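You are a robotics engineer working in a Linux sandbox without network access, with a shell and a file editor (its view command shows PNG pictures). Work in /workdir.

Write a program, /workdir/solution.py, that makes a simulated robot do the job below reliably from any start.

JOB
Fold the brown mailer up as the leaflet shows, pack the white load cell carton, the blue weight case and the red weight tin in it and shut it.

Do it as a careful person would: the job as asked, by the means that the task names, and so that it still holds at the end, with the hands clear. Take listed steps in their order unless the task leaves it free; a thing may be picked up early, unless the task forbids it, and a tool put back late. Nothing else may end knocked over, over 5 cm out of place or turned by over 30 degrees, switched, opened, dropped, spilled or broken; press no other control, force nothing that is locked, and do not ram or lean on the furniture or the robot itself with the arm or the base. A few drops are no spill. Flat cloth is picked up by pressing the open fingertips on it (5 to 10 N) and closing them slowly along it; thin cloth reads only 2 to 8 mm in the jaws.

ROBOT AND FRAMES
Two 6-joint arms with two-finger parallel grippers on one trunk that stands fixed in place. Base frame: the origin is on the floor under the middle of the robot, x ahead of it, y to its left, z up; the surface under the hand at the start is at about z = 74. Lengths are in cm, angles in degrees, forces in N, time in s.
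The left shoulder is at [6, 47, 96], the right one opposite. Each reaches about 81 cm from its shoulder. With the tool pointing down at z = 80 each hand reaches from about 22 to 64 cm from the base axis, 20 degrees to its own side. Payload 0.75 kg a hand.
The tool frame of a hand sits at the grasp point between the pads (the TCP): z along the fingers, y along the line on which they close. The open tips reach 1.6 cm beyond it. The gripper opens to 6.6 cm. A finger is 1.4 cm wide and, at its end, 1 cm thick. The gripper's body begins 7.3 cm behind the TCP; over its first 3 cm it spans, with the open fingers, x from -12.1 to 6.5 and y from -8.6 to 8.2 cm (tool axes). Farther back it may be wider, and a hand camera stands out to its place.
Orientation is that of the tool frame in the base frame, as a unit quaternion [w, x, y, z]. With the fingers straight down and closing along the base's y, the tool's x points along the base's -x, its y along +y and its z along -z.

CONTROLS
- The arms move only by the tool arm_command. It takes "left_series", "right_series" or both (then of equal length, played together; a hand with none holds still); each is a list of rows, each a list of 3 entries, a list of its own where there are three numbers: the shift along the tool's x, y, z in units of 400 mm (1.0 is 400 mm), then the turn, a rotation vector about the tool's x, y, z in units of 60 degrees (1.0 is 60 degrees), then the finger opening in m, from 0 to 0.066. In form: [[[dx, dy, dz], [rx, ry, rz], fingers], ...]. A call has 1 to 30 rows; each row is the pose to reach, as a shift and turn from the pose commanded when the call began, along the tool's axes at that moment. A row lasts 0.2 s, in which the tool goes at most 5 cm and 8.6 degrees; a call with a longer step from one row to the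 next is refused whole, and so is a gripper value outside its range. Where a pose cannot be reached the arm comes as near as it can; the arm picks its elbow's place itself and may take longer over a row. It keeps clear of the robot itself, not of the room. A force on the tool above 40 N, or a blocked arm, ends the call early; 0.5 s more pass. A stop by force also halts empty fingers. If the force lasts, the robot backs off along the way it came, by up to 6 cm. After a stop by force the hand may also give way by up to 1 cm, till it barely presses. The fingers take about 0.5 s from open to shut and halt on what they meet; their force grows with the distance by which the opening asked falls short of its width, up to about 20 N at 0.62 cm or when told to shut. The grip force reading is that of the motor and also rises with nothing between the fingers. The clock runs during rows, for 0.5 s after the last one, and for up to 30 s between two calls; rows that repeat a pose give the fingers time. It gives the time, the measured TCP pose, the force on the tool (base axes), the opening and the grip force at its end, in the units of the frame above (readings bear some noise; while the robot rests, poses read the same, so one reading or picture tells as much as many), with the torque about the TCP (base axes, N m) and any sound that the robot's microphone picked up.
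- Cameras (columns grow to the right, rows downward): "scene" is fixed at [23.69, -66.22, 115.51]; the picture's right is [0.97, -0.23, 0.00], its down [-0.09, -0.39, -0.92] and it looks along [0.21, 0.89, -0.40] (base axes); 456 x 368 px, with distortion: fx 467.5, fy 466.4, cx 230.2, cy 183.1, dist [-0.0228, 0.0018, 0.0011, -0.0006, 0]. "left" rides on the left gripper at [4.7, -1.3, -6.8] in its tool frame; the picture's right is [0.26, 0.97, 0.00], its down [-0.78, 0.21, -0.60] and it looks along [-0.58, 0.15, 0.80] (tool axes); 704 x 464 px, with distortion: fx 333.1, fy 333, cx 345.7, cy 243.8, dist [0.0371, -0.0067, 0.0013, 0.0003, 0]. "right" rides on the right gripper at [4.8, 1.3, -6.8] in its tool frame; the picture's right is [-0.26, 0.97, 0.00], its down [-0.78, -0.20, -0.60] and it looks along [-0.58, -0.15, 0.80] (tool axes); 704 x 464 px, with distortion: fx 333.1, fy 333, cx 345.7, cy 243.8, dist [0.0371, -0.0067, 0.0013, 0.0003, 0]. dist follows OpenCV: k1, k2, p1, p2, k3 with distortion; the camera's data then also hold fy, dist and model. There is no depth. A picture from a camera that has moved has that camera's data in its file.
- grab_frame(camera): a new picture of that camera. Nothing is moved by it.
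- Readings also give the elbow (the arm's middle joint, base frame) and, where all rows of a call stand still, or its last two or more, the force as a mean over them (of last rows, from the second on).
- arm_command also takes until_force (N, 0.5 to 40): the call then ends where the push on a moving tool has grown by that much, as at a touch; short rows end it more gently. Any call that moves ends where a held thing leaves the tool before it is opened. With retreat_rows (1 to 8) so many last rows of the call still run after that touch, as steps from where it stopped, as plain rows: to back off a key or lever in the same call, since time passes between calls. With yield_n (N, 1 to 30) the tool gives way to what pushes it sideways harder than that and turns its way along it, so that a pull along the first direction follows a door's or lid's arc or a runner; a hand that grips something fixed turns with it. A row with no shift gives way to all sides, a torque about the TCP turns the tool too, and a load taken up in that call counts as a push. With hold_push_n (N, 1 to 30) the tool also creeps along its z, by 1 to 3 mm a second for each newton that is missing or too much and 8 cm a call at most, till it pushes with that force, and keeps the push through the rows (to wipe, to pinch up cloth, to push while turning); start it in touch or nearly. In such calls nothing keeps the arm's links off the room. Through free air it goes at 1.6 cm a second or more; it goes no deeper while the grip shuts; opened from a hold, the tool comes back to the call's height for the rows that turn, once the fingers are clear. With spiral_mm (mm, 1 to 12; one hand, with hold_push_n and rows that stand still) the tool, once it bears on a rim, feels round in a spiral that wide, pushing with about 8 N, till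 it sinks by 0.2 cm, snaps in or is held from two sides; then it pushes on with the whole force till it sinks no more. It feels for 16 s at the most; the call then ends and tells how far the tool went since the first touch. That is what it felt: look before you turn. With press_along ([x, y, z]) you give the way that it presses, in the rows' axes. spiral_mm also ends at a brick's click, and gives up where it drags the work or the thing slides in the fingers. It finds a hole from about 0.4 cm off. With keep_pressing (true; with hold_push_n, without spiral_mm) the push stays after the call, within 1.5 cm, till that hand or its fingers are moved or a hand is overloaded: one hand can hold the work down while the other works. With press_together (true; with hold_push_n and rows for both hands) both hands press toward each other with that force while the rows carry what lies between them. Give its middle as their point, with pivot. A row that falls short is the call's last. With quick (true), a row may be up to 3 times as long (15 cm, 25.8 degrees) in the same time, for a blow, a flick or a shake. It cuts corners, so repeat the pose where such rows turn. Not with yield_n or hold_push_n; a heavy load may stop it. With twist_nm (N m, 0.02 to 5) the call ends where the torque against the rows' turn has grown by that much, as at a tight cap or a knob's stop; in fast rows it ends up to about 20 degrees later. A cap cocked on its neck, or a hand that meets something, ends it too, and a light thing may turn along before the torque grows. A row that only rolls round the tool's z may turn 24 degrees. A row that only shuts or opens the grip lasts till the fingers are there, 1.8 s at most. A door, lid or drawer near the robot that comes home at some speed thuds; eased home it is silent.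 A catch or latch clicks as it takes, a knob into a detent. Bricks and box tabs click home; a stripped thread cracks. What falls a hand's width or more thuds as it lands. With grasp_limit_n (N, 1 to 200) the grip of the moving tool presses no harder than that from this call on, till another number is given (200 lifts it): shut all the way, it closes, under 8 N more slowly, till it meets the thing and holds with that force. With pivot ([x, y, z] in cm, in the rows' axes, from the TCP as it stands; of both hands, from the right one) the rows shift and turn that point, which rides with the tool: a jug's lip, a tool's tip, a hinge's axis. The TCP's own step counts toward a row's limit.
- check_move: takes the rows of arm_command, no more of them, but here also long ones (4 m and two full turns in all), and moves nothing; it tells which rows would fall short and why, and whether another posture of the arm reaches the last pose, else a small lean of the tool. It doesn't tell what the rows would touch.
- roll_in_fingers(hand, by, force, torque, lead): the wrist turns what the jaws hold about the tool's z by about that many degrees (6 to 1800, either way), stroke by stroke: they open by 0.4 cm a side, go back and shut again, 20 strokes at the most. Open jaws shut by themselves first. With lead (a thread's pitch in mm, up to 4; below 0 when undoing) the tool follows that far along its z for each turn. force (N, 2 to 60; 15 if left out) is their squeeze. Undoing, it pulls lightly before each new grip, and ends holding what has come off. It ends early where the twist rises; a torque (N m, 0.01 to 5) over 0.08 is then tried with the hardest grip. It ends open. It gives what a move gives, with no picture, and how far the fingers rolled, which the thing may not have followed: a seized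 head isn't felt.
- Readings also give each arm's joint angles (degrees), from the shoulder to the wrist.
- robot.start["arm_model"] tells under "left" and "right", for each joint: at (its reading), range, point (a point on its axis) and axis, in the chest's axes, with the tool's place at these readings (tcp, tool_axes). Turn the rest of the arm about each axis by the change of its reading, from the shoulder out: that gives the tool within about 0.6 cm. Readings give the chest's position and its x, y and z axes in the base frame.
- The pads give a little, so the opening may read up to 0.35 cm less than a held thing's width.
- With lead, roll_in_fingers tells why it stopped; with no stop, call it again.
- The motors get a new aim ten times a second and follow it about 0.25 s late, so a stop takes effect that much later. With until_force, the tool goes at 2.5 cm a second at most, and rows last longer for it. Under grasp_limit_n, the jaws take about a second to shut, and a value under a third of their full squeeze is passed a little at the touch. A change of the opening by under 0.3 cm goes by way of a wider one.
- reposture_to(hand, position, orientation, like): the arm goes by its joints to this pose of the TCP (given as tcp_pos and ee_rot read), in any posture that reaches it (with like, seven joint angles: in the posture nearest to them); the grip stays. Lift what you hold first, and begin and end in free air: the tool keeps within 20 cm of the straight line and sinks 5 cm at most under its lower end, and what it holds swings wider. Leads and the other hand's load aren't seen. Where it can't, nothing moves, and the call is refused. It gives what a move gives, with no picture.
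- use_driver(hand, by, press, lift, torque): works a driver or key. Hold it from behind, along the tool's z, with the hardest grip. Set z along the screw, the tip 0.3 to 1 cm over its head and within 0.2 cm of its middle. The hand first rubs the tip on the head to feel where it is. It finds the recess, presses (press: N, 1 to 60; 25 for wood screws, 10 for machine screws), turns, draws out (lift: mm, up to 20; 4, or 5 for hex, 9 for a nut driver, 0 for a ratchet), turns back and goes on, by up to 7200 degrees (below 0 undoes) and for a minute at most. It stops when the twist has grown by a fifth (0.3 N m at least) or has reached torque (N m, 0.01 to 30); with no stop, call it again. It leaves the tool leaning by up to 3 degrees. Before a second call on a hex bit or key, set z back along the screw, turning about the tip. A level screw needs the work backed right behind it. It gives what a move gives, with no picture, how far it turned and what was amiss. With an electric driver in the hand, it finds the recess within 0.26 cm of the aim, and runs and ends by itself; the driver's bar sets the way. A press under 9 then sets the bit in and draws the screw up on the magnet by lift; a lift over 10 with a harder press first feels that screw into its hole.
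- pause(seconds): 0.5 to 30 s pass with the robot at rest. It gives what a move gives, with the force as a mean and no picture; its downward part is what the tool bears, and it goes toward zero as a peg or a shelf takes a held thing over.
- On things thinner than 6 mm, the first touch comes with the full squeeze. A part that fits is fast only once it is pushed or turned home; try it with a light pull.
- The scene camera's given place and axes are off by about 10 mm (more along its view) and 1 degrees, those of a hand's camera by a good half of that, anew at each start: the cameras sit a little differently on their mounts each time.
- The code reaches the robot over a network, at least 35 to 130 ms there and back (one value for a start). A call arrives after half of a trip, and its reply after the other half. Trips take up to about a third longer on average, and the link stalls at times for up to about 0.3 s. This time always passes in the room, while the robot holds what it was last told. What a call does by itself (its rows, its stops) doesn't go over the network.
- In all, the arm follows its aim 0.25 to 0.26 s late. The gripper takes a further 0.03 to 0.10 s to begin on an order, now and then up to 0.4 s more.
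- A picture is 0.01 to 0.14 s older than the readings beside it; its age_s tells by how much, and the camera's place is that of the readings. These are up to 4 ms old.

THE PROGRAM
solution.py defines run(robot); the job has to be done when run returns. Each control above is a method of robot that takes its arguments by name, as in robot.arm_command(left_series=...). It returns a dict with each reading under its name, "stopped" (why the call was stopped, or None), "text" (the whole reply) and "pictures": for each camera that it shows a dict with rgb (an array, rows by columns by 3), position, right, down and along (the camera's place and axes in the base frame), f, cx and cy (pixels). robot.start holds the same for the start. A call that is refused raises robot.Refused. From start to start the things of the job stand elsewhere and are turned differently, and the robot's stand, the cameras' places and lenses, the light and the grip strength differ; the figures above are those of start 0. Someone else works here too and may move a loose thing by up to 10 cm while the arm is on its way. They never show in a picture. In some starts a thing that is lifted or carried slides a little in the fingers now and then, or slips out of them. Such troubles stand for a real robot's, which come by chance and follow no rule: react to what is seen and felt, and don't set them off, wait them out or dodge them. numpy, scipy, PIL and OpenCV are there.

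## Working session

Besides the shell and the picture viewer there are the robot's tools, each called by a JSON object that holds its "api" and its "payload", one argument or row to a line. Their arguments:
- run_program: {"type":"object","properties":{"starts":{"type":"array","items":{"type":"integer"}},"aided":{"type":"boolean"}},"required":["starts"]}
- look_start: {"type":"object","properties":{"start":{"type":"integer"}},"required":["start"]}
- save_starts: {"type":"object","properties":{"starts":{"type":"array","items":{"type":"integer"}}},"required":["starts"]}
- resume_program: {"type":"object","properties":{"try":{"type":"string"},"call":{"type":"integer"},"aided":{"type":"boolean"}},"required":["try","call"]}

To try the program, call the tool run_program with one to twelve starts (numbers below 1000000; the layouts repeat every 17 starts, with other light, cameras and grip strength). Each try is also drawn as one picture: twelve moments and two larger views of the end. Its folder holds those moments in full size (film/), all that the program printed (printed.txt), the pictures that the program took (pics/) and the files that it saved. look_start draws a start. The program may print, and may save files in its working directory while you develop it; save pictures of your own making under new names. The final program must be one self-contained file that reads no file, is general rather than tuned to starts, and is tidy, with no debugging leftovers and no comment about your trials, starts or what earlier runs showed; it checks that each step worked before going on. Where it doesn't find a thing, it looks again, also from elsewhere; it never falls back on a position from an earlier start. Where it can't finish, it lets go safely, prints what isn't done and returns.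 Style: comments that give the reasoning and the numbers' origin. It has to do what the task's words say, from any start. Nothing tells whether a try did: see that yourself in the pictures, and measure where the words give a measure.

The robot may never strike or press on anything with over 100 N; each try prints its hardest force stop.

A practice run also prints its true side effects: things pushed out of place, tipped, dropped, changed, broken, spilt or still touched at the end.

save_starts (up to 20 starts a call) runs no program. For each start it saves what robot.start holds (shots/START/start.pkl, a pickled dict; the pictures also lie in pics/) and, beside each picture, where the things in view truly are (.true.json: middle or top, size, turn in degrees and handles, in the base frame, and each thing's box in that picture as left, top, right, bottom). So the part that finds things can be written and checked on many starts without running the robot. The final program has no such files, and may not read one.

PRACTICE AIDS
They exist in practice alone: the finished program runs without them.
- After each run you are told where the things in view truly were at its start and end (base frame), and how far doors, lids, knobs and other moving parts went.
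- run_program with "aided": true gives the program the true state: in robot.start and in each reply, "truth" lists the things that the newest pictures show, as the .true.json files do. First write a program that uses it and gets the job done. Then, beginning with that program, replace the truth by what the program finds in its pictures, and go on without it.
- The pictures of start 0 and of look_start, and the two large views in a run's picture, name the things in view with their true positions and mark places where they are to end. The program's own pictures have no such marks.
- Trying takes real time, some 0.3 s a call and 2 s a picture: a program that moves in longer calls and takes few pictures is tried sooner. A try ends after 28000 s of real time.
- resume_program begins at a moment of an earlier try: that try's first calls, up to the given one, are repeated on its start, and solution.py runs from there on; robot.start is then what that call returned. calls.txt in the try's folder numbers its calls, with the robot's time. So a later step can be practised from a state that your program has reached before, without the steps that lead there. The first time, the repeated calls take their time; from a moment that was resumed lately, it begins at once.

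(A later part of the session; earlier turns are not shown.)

```bash
cd /workdir; wc -l src/*.py; ls runs | tail -5; cat dev/b.sh; cat dev/hooks.py
```

```text
   112 src/10_maths.py
   223 src/20_arm.py
   105 src/30_mailer.py
   102 src/40_space.py
   376 src/50_vision.py
   121 src/55_table.py
   260 src/60_worker.py
   173 src/70_carry.py
   342 src/80_fold.py
   154 src/85_lid.py
   122 src/90_job.py
  2090 total
058_start4
059_start4
060_start4
061_start4
062_start4
#!/bin/bash
# usage: b.sh [ckpt.pkl ...] < script      (dev build: src + hooks + script)
cd /workdir
{ cat src/[0-9]*.py; echo "STATES=["; for f in "$@"; do echo "'$(base64 -w0 $f)',"; done; echo "]"; cat dev/hooks.py; cat; } > solution.py
python -c "import ast;ast.parse(open('solution.py').read())"
for f in "$@"; do python -c "import pickle,numpy;print('$f resume at',pickle.load(open('$f','rb'))['n'])"; done
true

# ======================= DEV HOOKS
import pickle,base64,time,traceback
np.set_printoptions(suppress=True,linewidth=170,precision=2)
CAL={'left':([0.48,-0.1,-0.64-0.25,-1.23,2.44,-0.71],[-0.21,0.14,-0.29,0.53,-0.11,-0.08-0.2]),'right':([0.54,0.63,-0.71-0.12,-1.22,-1.33,1.99],[0.46,-0.11,-0.46,-0.54,0.17,0.27])}
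NAMES={'front wall':'front','back wall':'back','lid':'lid','tuck flap':'tuck'}
for _s in HANDS: NAMES.update({_s+' '+a:_s+' '+b for a,b in(('front ear','front ear'),('back ear','back ear'),('outer wall','outer'),('wall top','top'),('inner wall','inner'),('lid wing','wing'))})
SHORT={k:(k if ' ' not in k else k[0].upper()+k.split(' ',1)[1].replace('front ','f').replace('back ','b')) for k in CREASES}
class Spy:
    def __init__(s,r,n=0): s.r=r; s.n=n; s.start=r.start; s.Refused=r.Refused; s.ang={}; s.things={}; s.place=None; s.tilt=0; s.seen=set(); s.upd(r.start); s.pics=0; s.pt=0
    def upd(s,r):
        s.seen=set()
        for t in r.get('truth') or []:
            s.things[t['name']]=t
            if t['name']=='brown mailer': s.place=vec(*t['centre'][:2],wrap(t['yaw']+90)); s.tilt=t['tilt']
            elif 'now' in t and t['name'][13:] in NAMES: s.ang[NAMES[t['name'][13:]]]=t['now']; s.seen.add(NAMES[t['name'][13:]])
    def __getattr__(s,k):
        def f(**kw):
            s.n+=1; s.pics+=k=='grab_frame'; t=time.time(); r=getattr(s.r,k)(**kw); s.upd(r); s.pt+=(time.time()-t)*(k=='grab_frame')
            extra=[l for l in r['text'].split('\n') if l.startswith(('heard','stopped')) or 'out of reach' in l]
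            if extra: print('   !!',s.n,[e.replace('stopped in ','').replace('the force on the tool passed its limit','FORCE').replace('the held thing left the tool','left')[:34] for e in extra])
            return r
        return f
def say(w,label,h,keys=''):
    r=w.reply; s=w.robot; M=w.mailer.pose
    print(f"{r['time_s']:4.0f} {label:8s}",h[0],(inv(M)@w.tip(h))[:3,3].round(1),'e',(M[:3,:3].T@(w.tip(h)-w.aim(h))[:3,3]).round(1),'F',np.round(r[h+'_force']).astype(int),'g',round(w.width(h),1),'o',np.round(r[OTHER[h]+'_force']).astype(int),'dM',None if s.place is None else (s.place-w.mailer.place).round(1),s.tilt,' '.join(f"{SHORT[k]}{'=' if k in s.seen else '~'}{v:.0f}" for k,v in s.ang.items() if SHORT[k] in keys.split()))
def sync(w):
    w.robot.grab_frame(camera='scene'); w.mailer.place=w.robot.place.copy(); w.mailer.angles.update(w.robot.ang)
def ckpt(w,name):
    d={k:v for k,v in w.__dict__.items() if k not in('robot','reply')}
    pickle.dump(dict(n=w.robot.n,ang=w.robot.ang,d=pickle.dumps(plain(d))),open(f'ck_{name}.pkl','wb')); print('CKPT',name,w.robot.n,'t',round(w.reply['time_s']),'pics',w.robot.pics,'cpu',round(time.process_time()))
def plain(o):
    if isinstance(o,dict): return {k:plain(v) for k,v in o.items()}
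    if isinstance(o,list): return [plain(v) for v in o]
    if type(o).__name__ in('Sighting','Hold'): return ('#',type(o).__name__,tuple(o))
    if type(o).__name__ in('Arm','Mailer','Item','Table'): return ('@',type(o).__name__,plain(o.__dict__))
    return o
def unplain(o):
    if isinstance(o,dict): return {k:unplain(v) for k,v in o.items()}
    if isinstance(o,list): return [unplain(v) for v in o]
    if isinstance(o,tuple) and len(o)==3 and isinstance(o[0],str):
        if o[0]=='#': return globals()[o[1]](*o[2])
        if o[0]=='@': x=object.__new__(globals()[o[1]]); x.__dict__.update(unplain(o[2])); return x
    return o
def resume(cls,robot):
    if not STATES or robot.start['time_s']<1: return cls(Spy(robot))
    st=min((pickle.loads(base64.b64decode(x)) for x in STATES),key=lambda st:sum(abs(unplain(pickle.loads(st['d']))['arm'][h].q-Hands(robot).joints(h)).sum() for h in HANDS)); w=cls(Spy(robot,st['n'])); w.robot.ang={**st['ang'],**w.robot.ang}; w.__dict__.update(unplain(pickle.loads(st['d']))); upgrade(w); return w
def upgrade(w):
    for i in w.items: i.packed_by=i.length if i.length<6 else i.width
def items_line(w):
    out=[]
    for it in w.items:
        t=w.robot.things.get(it.name)
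        out.append(f"{it.colour} {None if it.place is None else np.round(it.place,1)}"+('' if t is None or it.place is None else f" err{np.round(it.place[:2]-t['centre'][:2],1)}"))
    return ' '.join(out)
_look,_recognise,_touch=Worker.look,recognise,Worker.touch
SHARES=[]; DOUBT=[]
def recognise(m,v,g,s):
    d,sh=_recognise(m,v,g,s); SHARES.append(round(sh,2)); DOUBT[:]=[d]; return d,sh
def look(w,*names):
    SHARES.clear(); moved=set(names)|{k for o in w.outcomes for k in o}; v=_look(w,*names); s=w.robot; m=w.mailer
    bad=[k for k in CREASES if k in moved or (k in s.seen and abs(s.ang[k]-m.angles[k])>6)]
    print(f"  {w.reply['time_s']:4.0f} #{s.n} look",''.join(x.hand[0] for x in v),[float(x) for x in SHARES],DOUBT[0][:3].round(1),m.place.round(1),'' if s.place is None else (m.place-s.place).round(1),' '.join(f"{SHORT[k]} {m.angles[k]:.0f}"+(f"({DOUBT[0][3+CREASES.index(k)]:.0f})" if k in names else '')+(f"/{s.ang[k]:.0f}" if k in s.seen else '') for k in bad)); return v
def touch(w,h,T,f):
    R=_touch(w,h,T,f); print(f"   touch {h[0]} rise {R[2,3]-T[2,3]:.2f} e",(w.tip(h)-R)[:3,3].round(1),'Fz',round(w.reply[h+'_force'][2])); return R
Worker.look,Worker.touch=look,touch
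def draw_table(w,name='map.png'):
    t=w.table; h=np.logical_and.accumulate(t.solid).sum(0); im=np.dstack([h*50,h*50+t.mat*60,h*50]).clip(0,255).astype(np.uint8); im=cv2.resize(im,None,fx=6,fy=6,interpolation=cv2.INTER_NEAREST)
    for P,c in [(w.mailer.points(),(60,140,220))]+[(i.points(),(0,0,255)) for i in w.items if i.place is not None]:
        for p in P: cv2.circle(im,(int((p[1]-t.LOW[1]+.5)*6),int((p[0]-t.LOW[0]+.5)*6)),1,c,-1)
    cv2.line(im,(0,int((t.edge-20)*6)),(2000,int((t.edge-20)*6)),(255,0,0)); cv2.imwrite(name,im[::-1,::-1])
STAGES='survey make_room place_blank regauge back_wall front_wall ears sides place_box pack_all lid_flaps wings close'.split()
Job.regauge=lambda w: w.gauge(4)
_carry=Job.carry
def carry(w,item,hand,grip,target):
    print(f'   carry {item.colour} {hand} lean {grip.lean} skew {grip.skew} w {grip.width}',item.place.round(1),'->',target[:2,3].round(1),round(heading_of(target))); _carry(w,item,hand,grip,target)
Job.carry=carry
_find=Job.find
def find(w,item): _find(w,item); print('   found',items_line(w).split(item.colour)[1][:44])
Job.find=find
def stages(robot,first='survey',last='close',prep=None):
    w=resume(Job,robot); t=time.time()
    if prep: prep(w)
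    try:
        for name in STAGES[STAGES.index(first):STAGES.index(last)+1]:
            getattr(w,name)()
            if name=='survey': print('mailer',w.mailer.place.round(2),len(w.sightings),len(w.rests),'edge',w.table.edge,items_line(w)); draw_table(w)
            ckpt(w,name)
    except Exception: print(traceback.format_exc()[-900:])
    print('real',round(time.time()-t),'pic time',round(w.robot.pt)); return w

def trace(method,keys,shot='scene'):
    "print the state after every play() inside that method"
    f=getattr(Job,method)
    def g(w,*a,**k):
        def play(series,free=False):
            names=[x.name for x in traceback.extract_stack()]
            try: return Hands.play(w,series,free)
            finally:
                if 'fly' not in names and 'touch' not in names:
                    h=list(series)[0]; say(w,[n for n in names[:-1] if n not in('work','move','jaws','rise')][-1][:6],h,keys)
        def look(*n):
            v=Worker.look(w,*n); w.robot.grab_frame(camera=shot); return v
        w.play=play; w.look=look; w.robot.grab_frame(camera=shot)
        try: return f(w,*a,**k)
        finally: del w.play,w.look
    setattr(Job,method,g)
def load(path):
    st=pickle.load(open(path,'rb')); w=Dry(Fake()); w.__dict__.update(unplain(pickle.loads(st['d']))); upgrade(w); return w

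def quiet(f):
    "run(robot) with its prints in log.txt"
    def run(robot):
        import sys; out=sys.stdout; sys.stdout=open('log.txt','w',buffering=1)
        try: f(robot)
        except Exception: print(traceback.format_exc()[-700:])
        sys.stdout=out; print(open('log.txt').read()[-150:])
    return run
```

```bash
cd /workdir; cat src/10_maths.py src/20_arm.py
```

```text
"""Fold the brown mailer, pack the carton, the case and the tin in it, and shut it.

The program keeps a model of the mailer (its place and the angle of each crease) and fits it to the hand
cameras' pictures after every action. Each step is repeated until those pictures show that it worked.
Lengths are in cm, angles in degrees and forces in N. A pose is a 4 x 4 matrix, and a hand's pose is that
of its fingertips.
"""
import itertools
import math
from collections import namedtuple

import cv2
import numpy as np
from scipy import ndimage
from scipy.optimize import least_squares
from scipy.sparse.csgraph import dijkstra
from scipy.spatial import cKDTree
from scipy.spatial.distance import cdist
from scipy.spatial.transform import Rotation

HANDS = ('left', 'right')
SIDE = {'left': 1, 'right': -1}
OTHER = {'left': 'right', 'right': 'left'}
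TABLE = 74.0
EX, EY, EZ = np.eye(3)


class Snag(Exception):
    """An action went otherwise than planned; the hands draw back and the step is tried again."""


class GiveUp(Exception):
    """The job cannot be finished."""


# ---------------------------------------------------------------------------------------------- geometry

def vec(*values):
    return np.array(values, float)


def unit(v):
    return v / np.maximum(np.linalg.norm(v, axis=-1, keepdims=True), 1e-9)


def cos_sin(angle):
    return math.cos(math.radians(angle)), math.sin(math.radians(angle))


def turn(rotvec):
    """The rotation matrix of a rotation vector in degrees."""
    return cv2.Rodrigues(np.radians(np.asarray(rotvec, float)))[0]


def turn_of(R):
    return np.degrees(Rotation.from_matrix(R).as_rotvec())


def pose(p, R=np.eye(3)):
    T = np.eye(4)
    T[:3, :3], T[:3, 3] = R, p
    return T


def shift(x, y, z):
    return pose((x, y, z))


def flat_pose(x, y, heading):
    return pose((x, y, TABLE), turn(EZ * heading))


def heading_of(T):
    return math.degrees(math.atan2(T[1, 0], T[0, 0]))


def twist(v):
    """A small correction: three angles, then three lengths."""
    return pose(v[3:], turn(v[:3]))


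def inv(T):
    return pose(-T[:3, :3].T @ T[:3, 3], T[:3, :3].T)


def apply(T, points):
    return np.asarray(points, float) @ T[:3, :3].T + T[:3, 3]


def blend(A, B, s):
    return pose(A[:3, 3] + (B[:3, 3] - A[:3, 3]) * s, A[:3, :3] @ turn(turn_of(A[:3, :3].T @ B[:3, :3]) * s))


def gap(A, B):
    """The distance and the angle between two poses."""
    c = (np.trace(A[:3, :3].T @ B[:3, :3]) - 1) / 2
    return np.linalg.norm(A[:3, 3] - B[:3, 3]), math.degrees(math.acos(np.clip(c, -1, 1)))


def wrap(angle):
    return (angle + 180) % 360 - 180


def tool(yaw=0, lean=0, towards=0):
    """Fingers down and turned by yaw; then the hand leans so that its body goes towards that bearing."""
    c, s = cos_sin(towards)
    return turn(vec(-s, c, 0) * lean) @ turn(EZ * yaw) @ np.diag([-1.0, 1.0, -1.0])


def steps(start, end, count):
    """count even steps from start (left out) to end."""
    return np.linspace(np.asarray(start, float), np.asarray(end, float), count + 1)[1:]


# ---------------------------------------------------------------------------------------------- the arms

# Link lengths and the upper arm's 11.3 degree crank are those of arm_model; the tips are 1.6 past the TCP.
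TIP = 1.6
UPPER_ARM, FOREARM, HAND_LENGTH, CRANK = 30.58, 30.0, 19.97 + TIP, 11.3
# The joints' ranges, narrowed where the elbow or the wrist comes straight and the posture could flip.
JOINT_LOW = vec(-175, -104, 20, -175, 10, -175)
JOINT_HIGH = vec(175, 70, 178, 175, 126, 175)
JOINT_STIFFNESS = vec(43, 265, 227, 10, 37, 10)  # N m per radian
JOINT_SAG = vec(0, 0.16, 0.11, 0.5, 0.3, 0)  # degrees per N m of the arm's own weight
JOINT_PLAY = vec(0.09, 0.2, 0.42, 0.2, 0.2, 0.2)  # degrees that friction holds a joint back
# Where the cameras are said to ride on the hands, in the tips' frame; the true mounts are calibrated.
MOUNT = {'left': pose((4.74, -1.27, -8.36), turn((-31.14, -23.97, 72.4))),
         'right': pose((4.74, 1.27, -8.36), turn((-25.67, -33.35, 100.79)))}

Links = namedtuple('Links', 'origins axes tip')
Row = namedtuple('Row', 'pose grip load', defaults=(None,))


def links(hand, q):
    """The joints' origins and axes and the tips' pose, for one set of joint angles or a stack of them."""
    a = np.radians(np.moveaxis(np.asarray(q, float), -1, 0))[..., None]
    out = np.cos(a[0]) * EX + np.sin(a[0]) * EY
    up = np.broadcast_to(EZ, out.shape)
    across = np.cross(up, out)
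    rise = math.radians(90 - CRANK) - a[1]
    slope = rise + math.radians(CRANK) - a[2]
    fore = out * np.cos(slope) + up * np.sin(slope)
    shoulder = np.broadcast_to(vec(6, 47 * SIDE[hand], 96), out.shape)
    elbow = shoulder + UPPER_ARM * (out * np.cos(rise) + up * np.sin(rise))
    wrist = elbow + FOREARM * fore
    pitch = across * np.cos(a[3]) + np.cross(fore, across) * np.sin(a[3])
    z = fore * np.cos(a[4]) + np.cross(pitch, fore) * np.sin(a[4])
    y = pitch * np.cos(a[5]) + np.cross(z, pitch) * np.sin(a[5])
    tip = np.zeros(out.shape[:-1] + (4, 4))
    tip[..., :3, :] = np.stack([np.cross(y, z), y, z, wrist + HAND_LENGTH * z], -1)
    tip[..., 3, 3] = 1
    return Links(np.stack([shoulder, shoulder, elbow, wrist, wrist, wrist], -2),
                 np.stack([up, across, across, fore, pitch, z], -2), tip)


def solve(hand, T):
    """The joint angles, elbow up and wrist bent, for one pose or a stack of them."""
    def angle(a, b, axis):
        return np.arctan2((np.cross(a, b) * axis).sum(-1), (a * b).sum(-1))

    z = T[..., :3, 2]
    d = T[..., :3, 3] - HAND_LENGTH * z - vec(6, 47 * SIDE[hand], 96)
    reach = np.linalg.norm(d, axis=-1)
    out = unit(d * vec(1, 1, 0))
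    rise = np.arcsin(d[..., 2] / reach) + np.arccos(
        np.clip((UPPER_ARM ** 2 + reach ** 2 - FOREARM ** 2) / (2 * UPPER_ARM * reach), -1, 1))
    fore = unit(d - UPPER_ARM * (out * np.cos(rise)[..., None] + EZ * np.sin(rise)[..., None]))
    slope = np.arctan2(fore[..., 2], (fore * out).sum(-1))
    pitch = unit(np.cross(fore, z))
    q = np.stack([np.arctan2(d[..., 1], d[..., 0]), -rise, rise - slope, angle(np.cross(EZ, out), pitch, fore),
                  angle(fore, z, pitch), angle(pitch, T[..., :3, 1], z)], -1)
    return np.degrees(q) + vec(0, 90 - CRANK, CRANK, 0, 0, 0)


def joint_margin(q):
    return np.minimum(q - JOINT_LOW, JOINT_HIGH - q).min(-1)


def joint_torques(L, point, force):
    return (np.cross(point - L.origins, force) * L.axes).sum(-1) / 100


class Arm:
    """One arm: what has been learnt about its errors, and where it was last sent."""

    def __init__(self, hand, reading):
        self.hand = hand
        self.offset, self.base = np.zeros(6), np.eye(4)  # how far the readings lie from the truth
        self.mount = MOUNT[hand]
        self.way = np.zeros(6)  # the side from which friction holds each joint back, -1 to 1
        self.bias = np.zeros(6)  # the part of the joints' lag that the model misses
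        self.command, self.q, self.grip = reading, solve(hand, reading), 6.6

    def joints(self, T):
        """The joint readings at which the tips truly are at T."""
        return solve(self.hand, inv(self.base) @ T) - self.offset

    def place(self, q):
        return self.base @ links(self.hand, q + self.offset).tip

    @property
    def aim(self):
        return self.place(self.q)

    def lead(self, q, load=None):
        """The pose to command so that the soft joints come to rest at q while the tips exert load."""
        self.way = np.clip(self.way + (q - self.q) / 0.1, -1, 1)
        self.q = q
        L = links(self.hand, q)
        # The upper arm, the forearm and the hand weigh about 8 N each.
        centres = [(L.origins[1] + L.origins[2]) / 2, (L.origins[2] + L.origins[3]) / 2,
                   apply(L.tip, (-1.5, 0, 9.5 - HAND_LENGTH))]
        weight = sum(joint_torques(L, centre, -8 * EZ) * (np.arange(6) < carriers)
                     for centre, carriers in zip(centres, (2, 3, 6)))
        play = JOINT_PLAY + vec(0, 0.09, 0, 0, 0, 0) * abs(weight)
        ahead = play * self.way - JOINT_SAG * weight - self.bias
        if load is not None:
            torque = joint_torques(L, L.tip[:3, 3], load[:3])
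            if len(load) == 6:
                torque = torque + L.axes @ load[3:] / 100
            ahead = ahead + np.degrees(torque / JOINT_STIFFNESS)
        return links(self.hand, q + ahead).tip


class Hands:
    """Moves the two hands through true poses in the base frame."""

    def __init__(self, robot):
        self.robot, self.reply, self.heard = robot, robot.start, ''
        self.arm = {hand: Arm(hand, self.reading(hand)) for hand in HANDS}
        self.unsure = set(HANDS)  # hands whose commanded pose is known only roughly

    def reading(self, hand):
        w, x, y, z = self.reply[hand + '_ee_rot']
        return pose(self.reply[hand + '_tcp_pos'], Rotation.from_quat([x, y, z, w]).as_matrix()) @ shift(0, 0, TIP)

    def joints(self, hand):
        return solve(hand, self.reading(hand))

    def tip(self, hand):
        return self.arm[hand].place(self.joints(hand))

    def aim(self, hand):
        return self.arm[hand].aim

    def width(self, hand):
        return self.reply[hand + '_gripper_width']

    def call(self, control, **arguments):
        """Use one of the robot's controls, and note its readings and what the microphone heard."""
        try:
            self.reply = getattr(self.robot, control)(**arguments)
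        except self.robot.Refused as refusal:
            self.unsure.update(HANDS)
            raise Snag(f'{control} was refused: {refusal}')
        self.heard += ' '.join(line for line in self.reply['text'].split('\n') if line.startswith('heard'))

    def wait(self, seconds):
        self.call('pause', seconds=seconds)

    def anchor(self, hand):
        """Rows count from the commanded pose, which no reading gives; one absolute move makes it known."""
        arm = self.arm[hand]
        T = arm.lead(arm.q)
        x, y, z, w = Rotation.from_matrix(T[:3, :3]).as_quat()
        try:
            self.call('reposture_to', hand=hand, position=apply(T, (0, 0, -TIP)).tolist(), orientation=[w, x, y, z],
                      like=self.reply[hand + '_joint angles'])
        except Snag:
            return
        arm.command = T
        self.unsure.discard(hand)

    def encode(self, hand, rows):
        """Rows of true poses as rows of arm_command."""
        arm, back, encoded = self.arm[hand], shift(0, 0, -TIP), []
        origin = inv(arm.command @ back)
        for row in rows:
            T = arm.lead(arm.joints(row.pose), row.load)
            distance, angle = gap(arm.command @ back, T @ back)
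            # A row may go 5 cm and 8.6 degrees; what is cut off here is made up in the next one.
            arm.command = blend(arm.command, T, 1 / max(1, distance / 4.7, angle / 8.4))
            arm.grip = float(np.clip(row.grip, 0, 6.6))
            step = origin @ arm.command @ back
            encoded.append([(step[:3, 3] / 40).tolist(), (turn_of(step[:3, :3]) / 60).tolist(),
                            min(arm.grip / 100, 0.066)])
        return encoded

    def play(self, series, free=False):
        """Play rows for one hand or both. Returns False where something left the fingers on the way.

        In free air the joints' remaining lag is learnt at the end; in touch it would be the load's.
        """
        for hand, rows in series.items():
            if joint_margin(self.arm[hand].joints(np.array([row.pose for row in rows])))[1:].min(initial=0) < -4:
                raise Snag(f'the {hand} hand cannot reach that far')
        count = max(len(rows) for rows in series.values())
        for first in range(0, count, 30):
            span = range(first, min(count, first + 30))
            calls = {hand + '_series': self.encode(hand, [rows[min(k, len(rows) - 1)] for k in span])
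                     for hand, rows in series.items()}
            self.call('arm_command', **calls)
            lines = self.reply['text'].split('\n')
            trouble = self.reply['stopped'] or next((line for line in lines if 'out of reach' in line), None)
            if trouble:
                # The command is now the pose measured at the stop, and the arm has since sagged below it.
                for hand in series:
                    arm = self.arm[hand]
                    arm.q, arm.way = self.joints(hand), np.zeros(6)
                    arm.command = arm.lead(arm.q)
                    self.unsure.add(hand)
                if 'left the tool' in trouble:
                    return False
                raise Snag(trouble)
        if free:
            for hand in series:
                self.arm[hand].bias += 0.6 * np.clip(self.joints(hand) - self.arm[hand].q, -1.5, 1.5)
        return True

    def line(self, hand, poses, grip=None, pace=2.0, rest=0, load=None):
        """Rows straight through the poses at pace cm a row, and rest more rows at the last one."""
        grip = self.arm[hand].grip if grip is None else grip
        A, rows = self.aim(hand), []
        for B in poses:
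            distance, angle = gap(A, B)
            count = max(1, math.ceil(max(distance / pace, angle / min(6.5, 5 * pace))))
            rows += [Row(blend(A, B, s), grip, load) for s in steps(0, 1, count)]
            A = B
        return rows + rows[-1:] * rest

    def move(self, hand, *poses, grip=None, pace=2.0, rest=0, load=None, free=False):
        return self.play({hand: self.line(hand, poses, grip, pace, rest, load)}, free)

    def jaws(self, hand, grip):
        return self.move(hand, self.aim(hand), grip=grip, rest=3)
```

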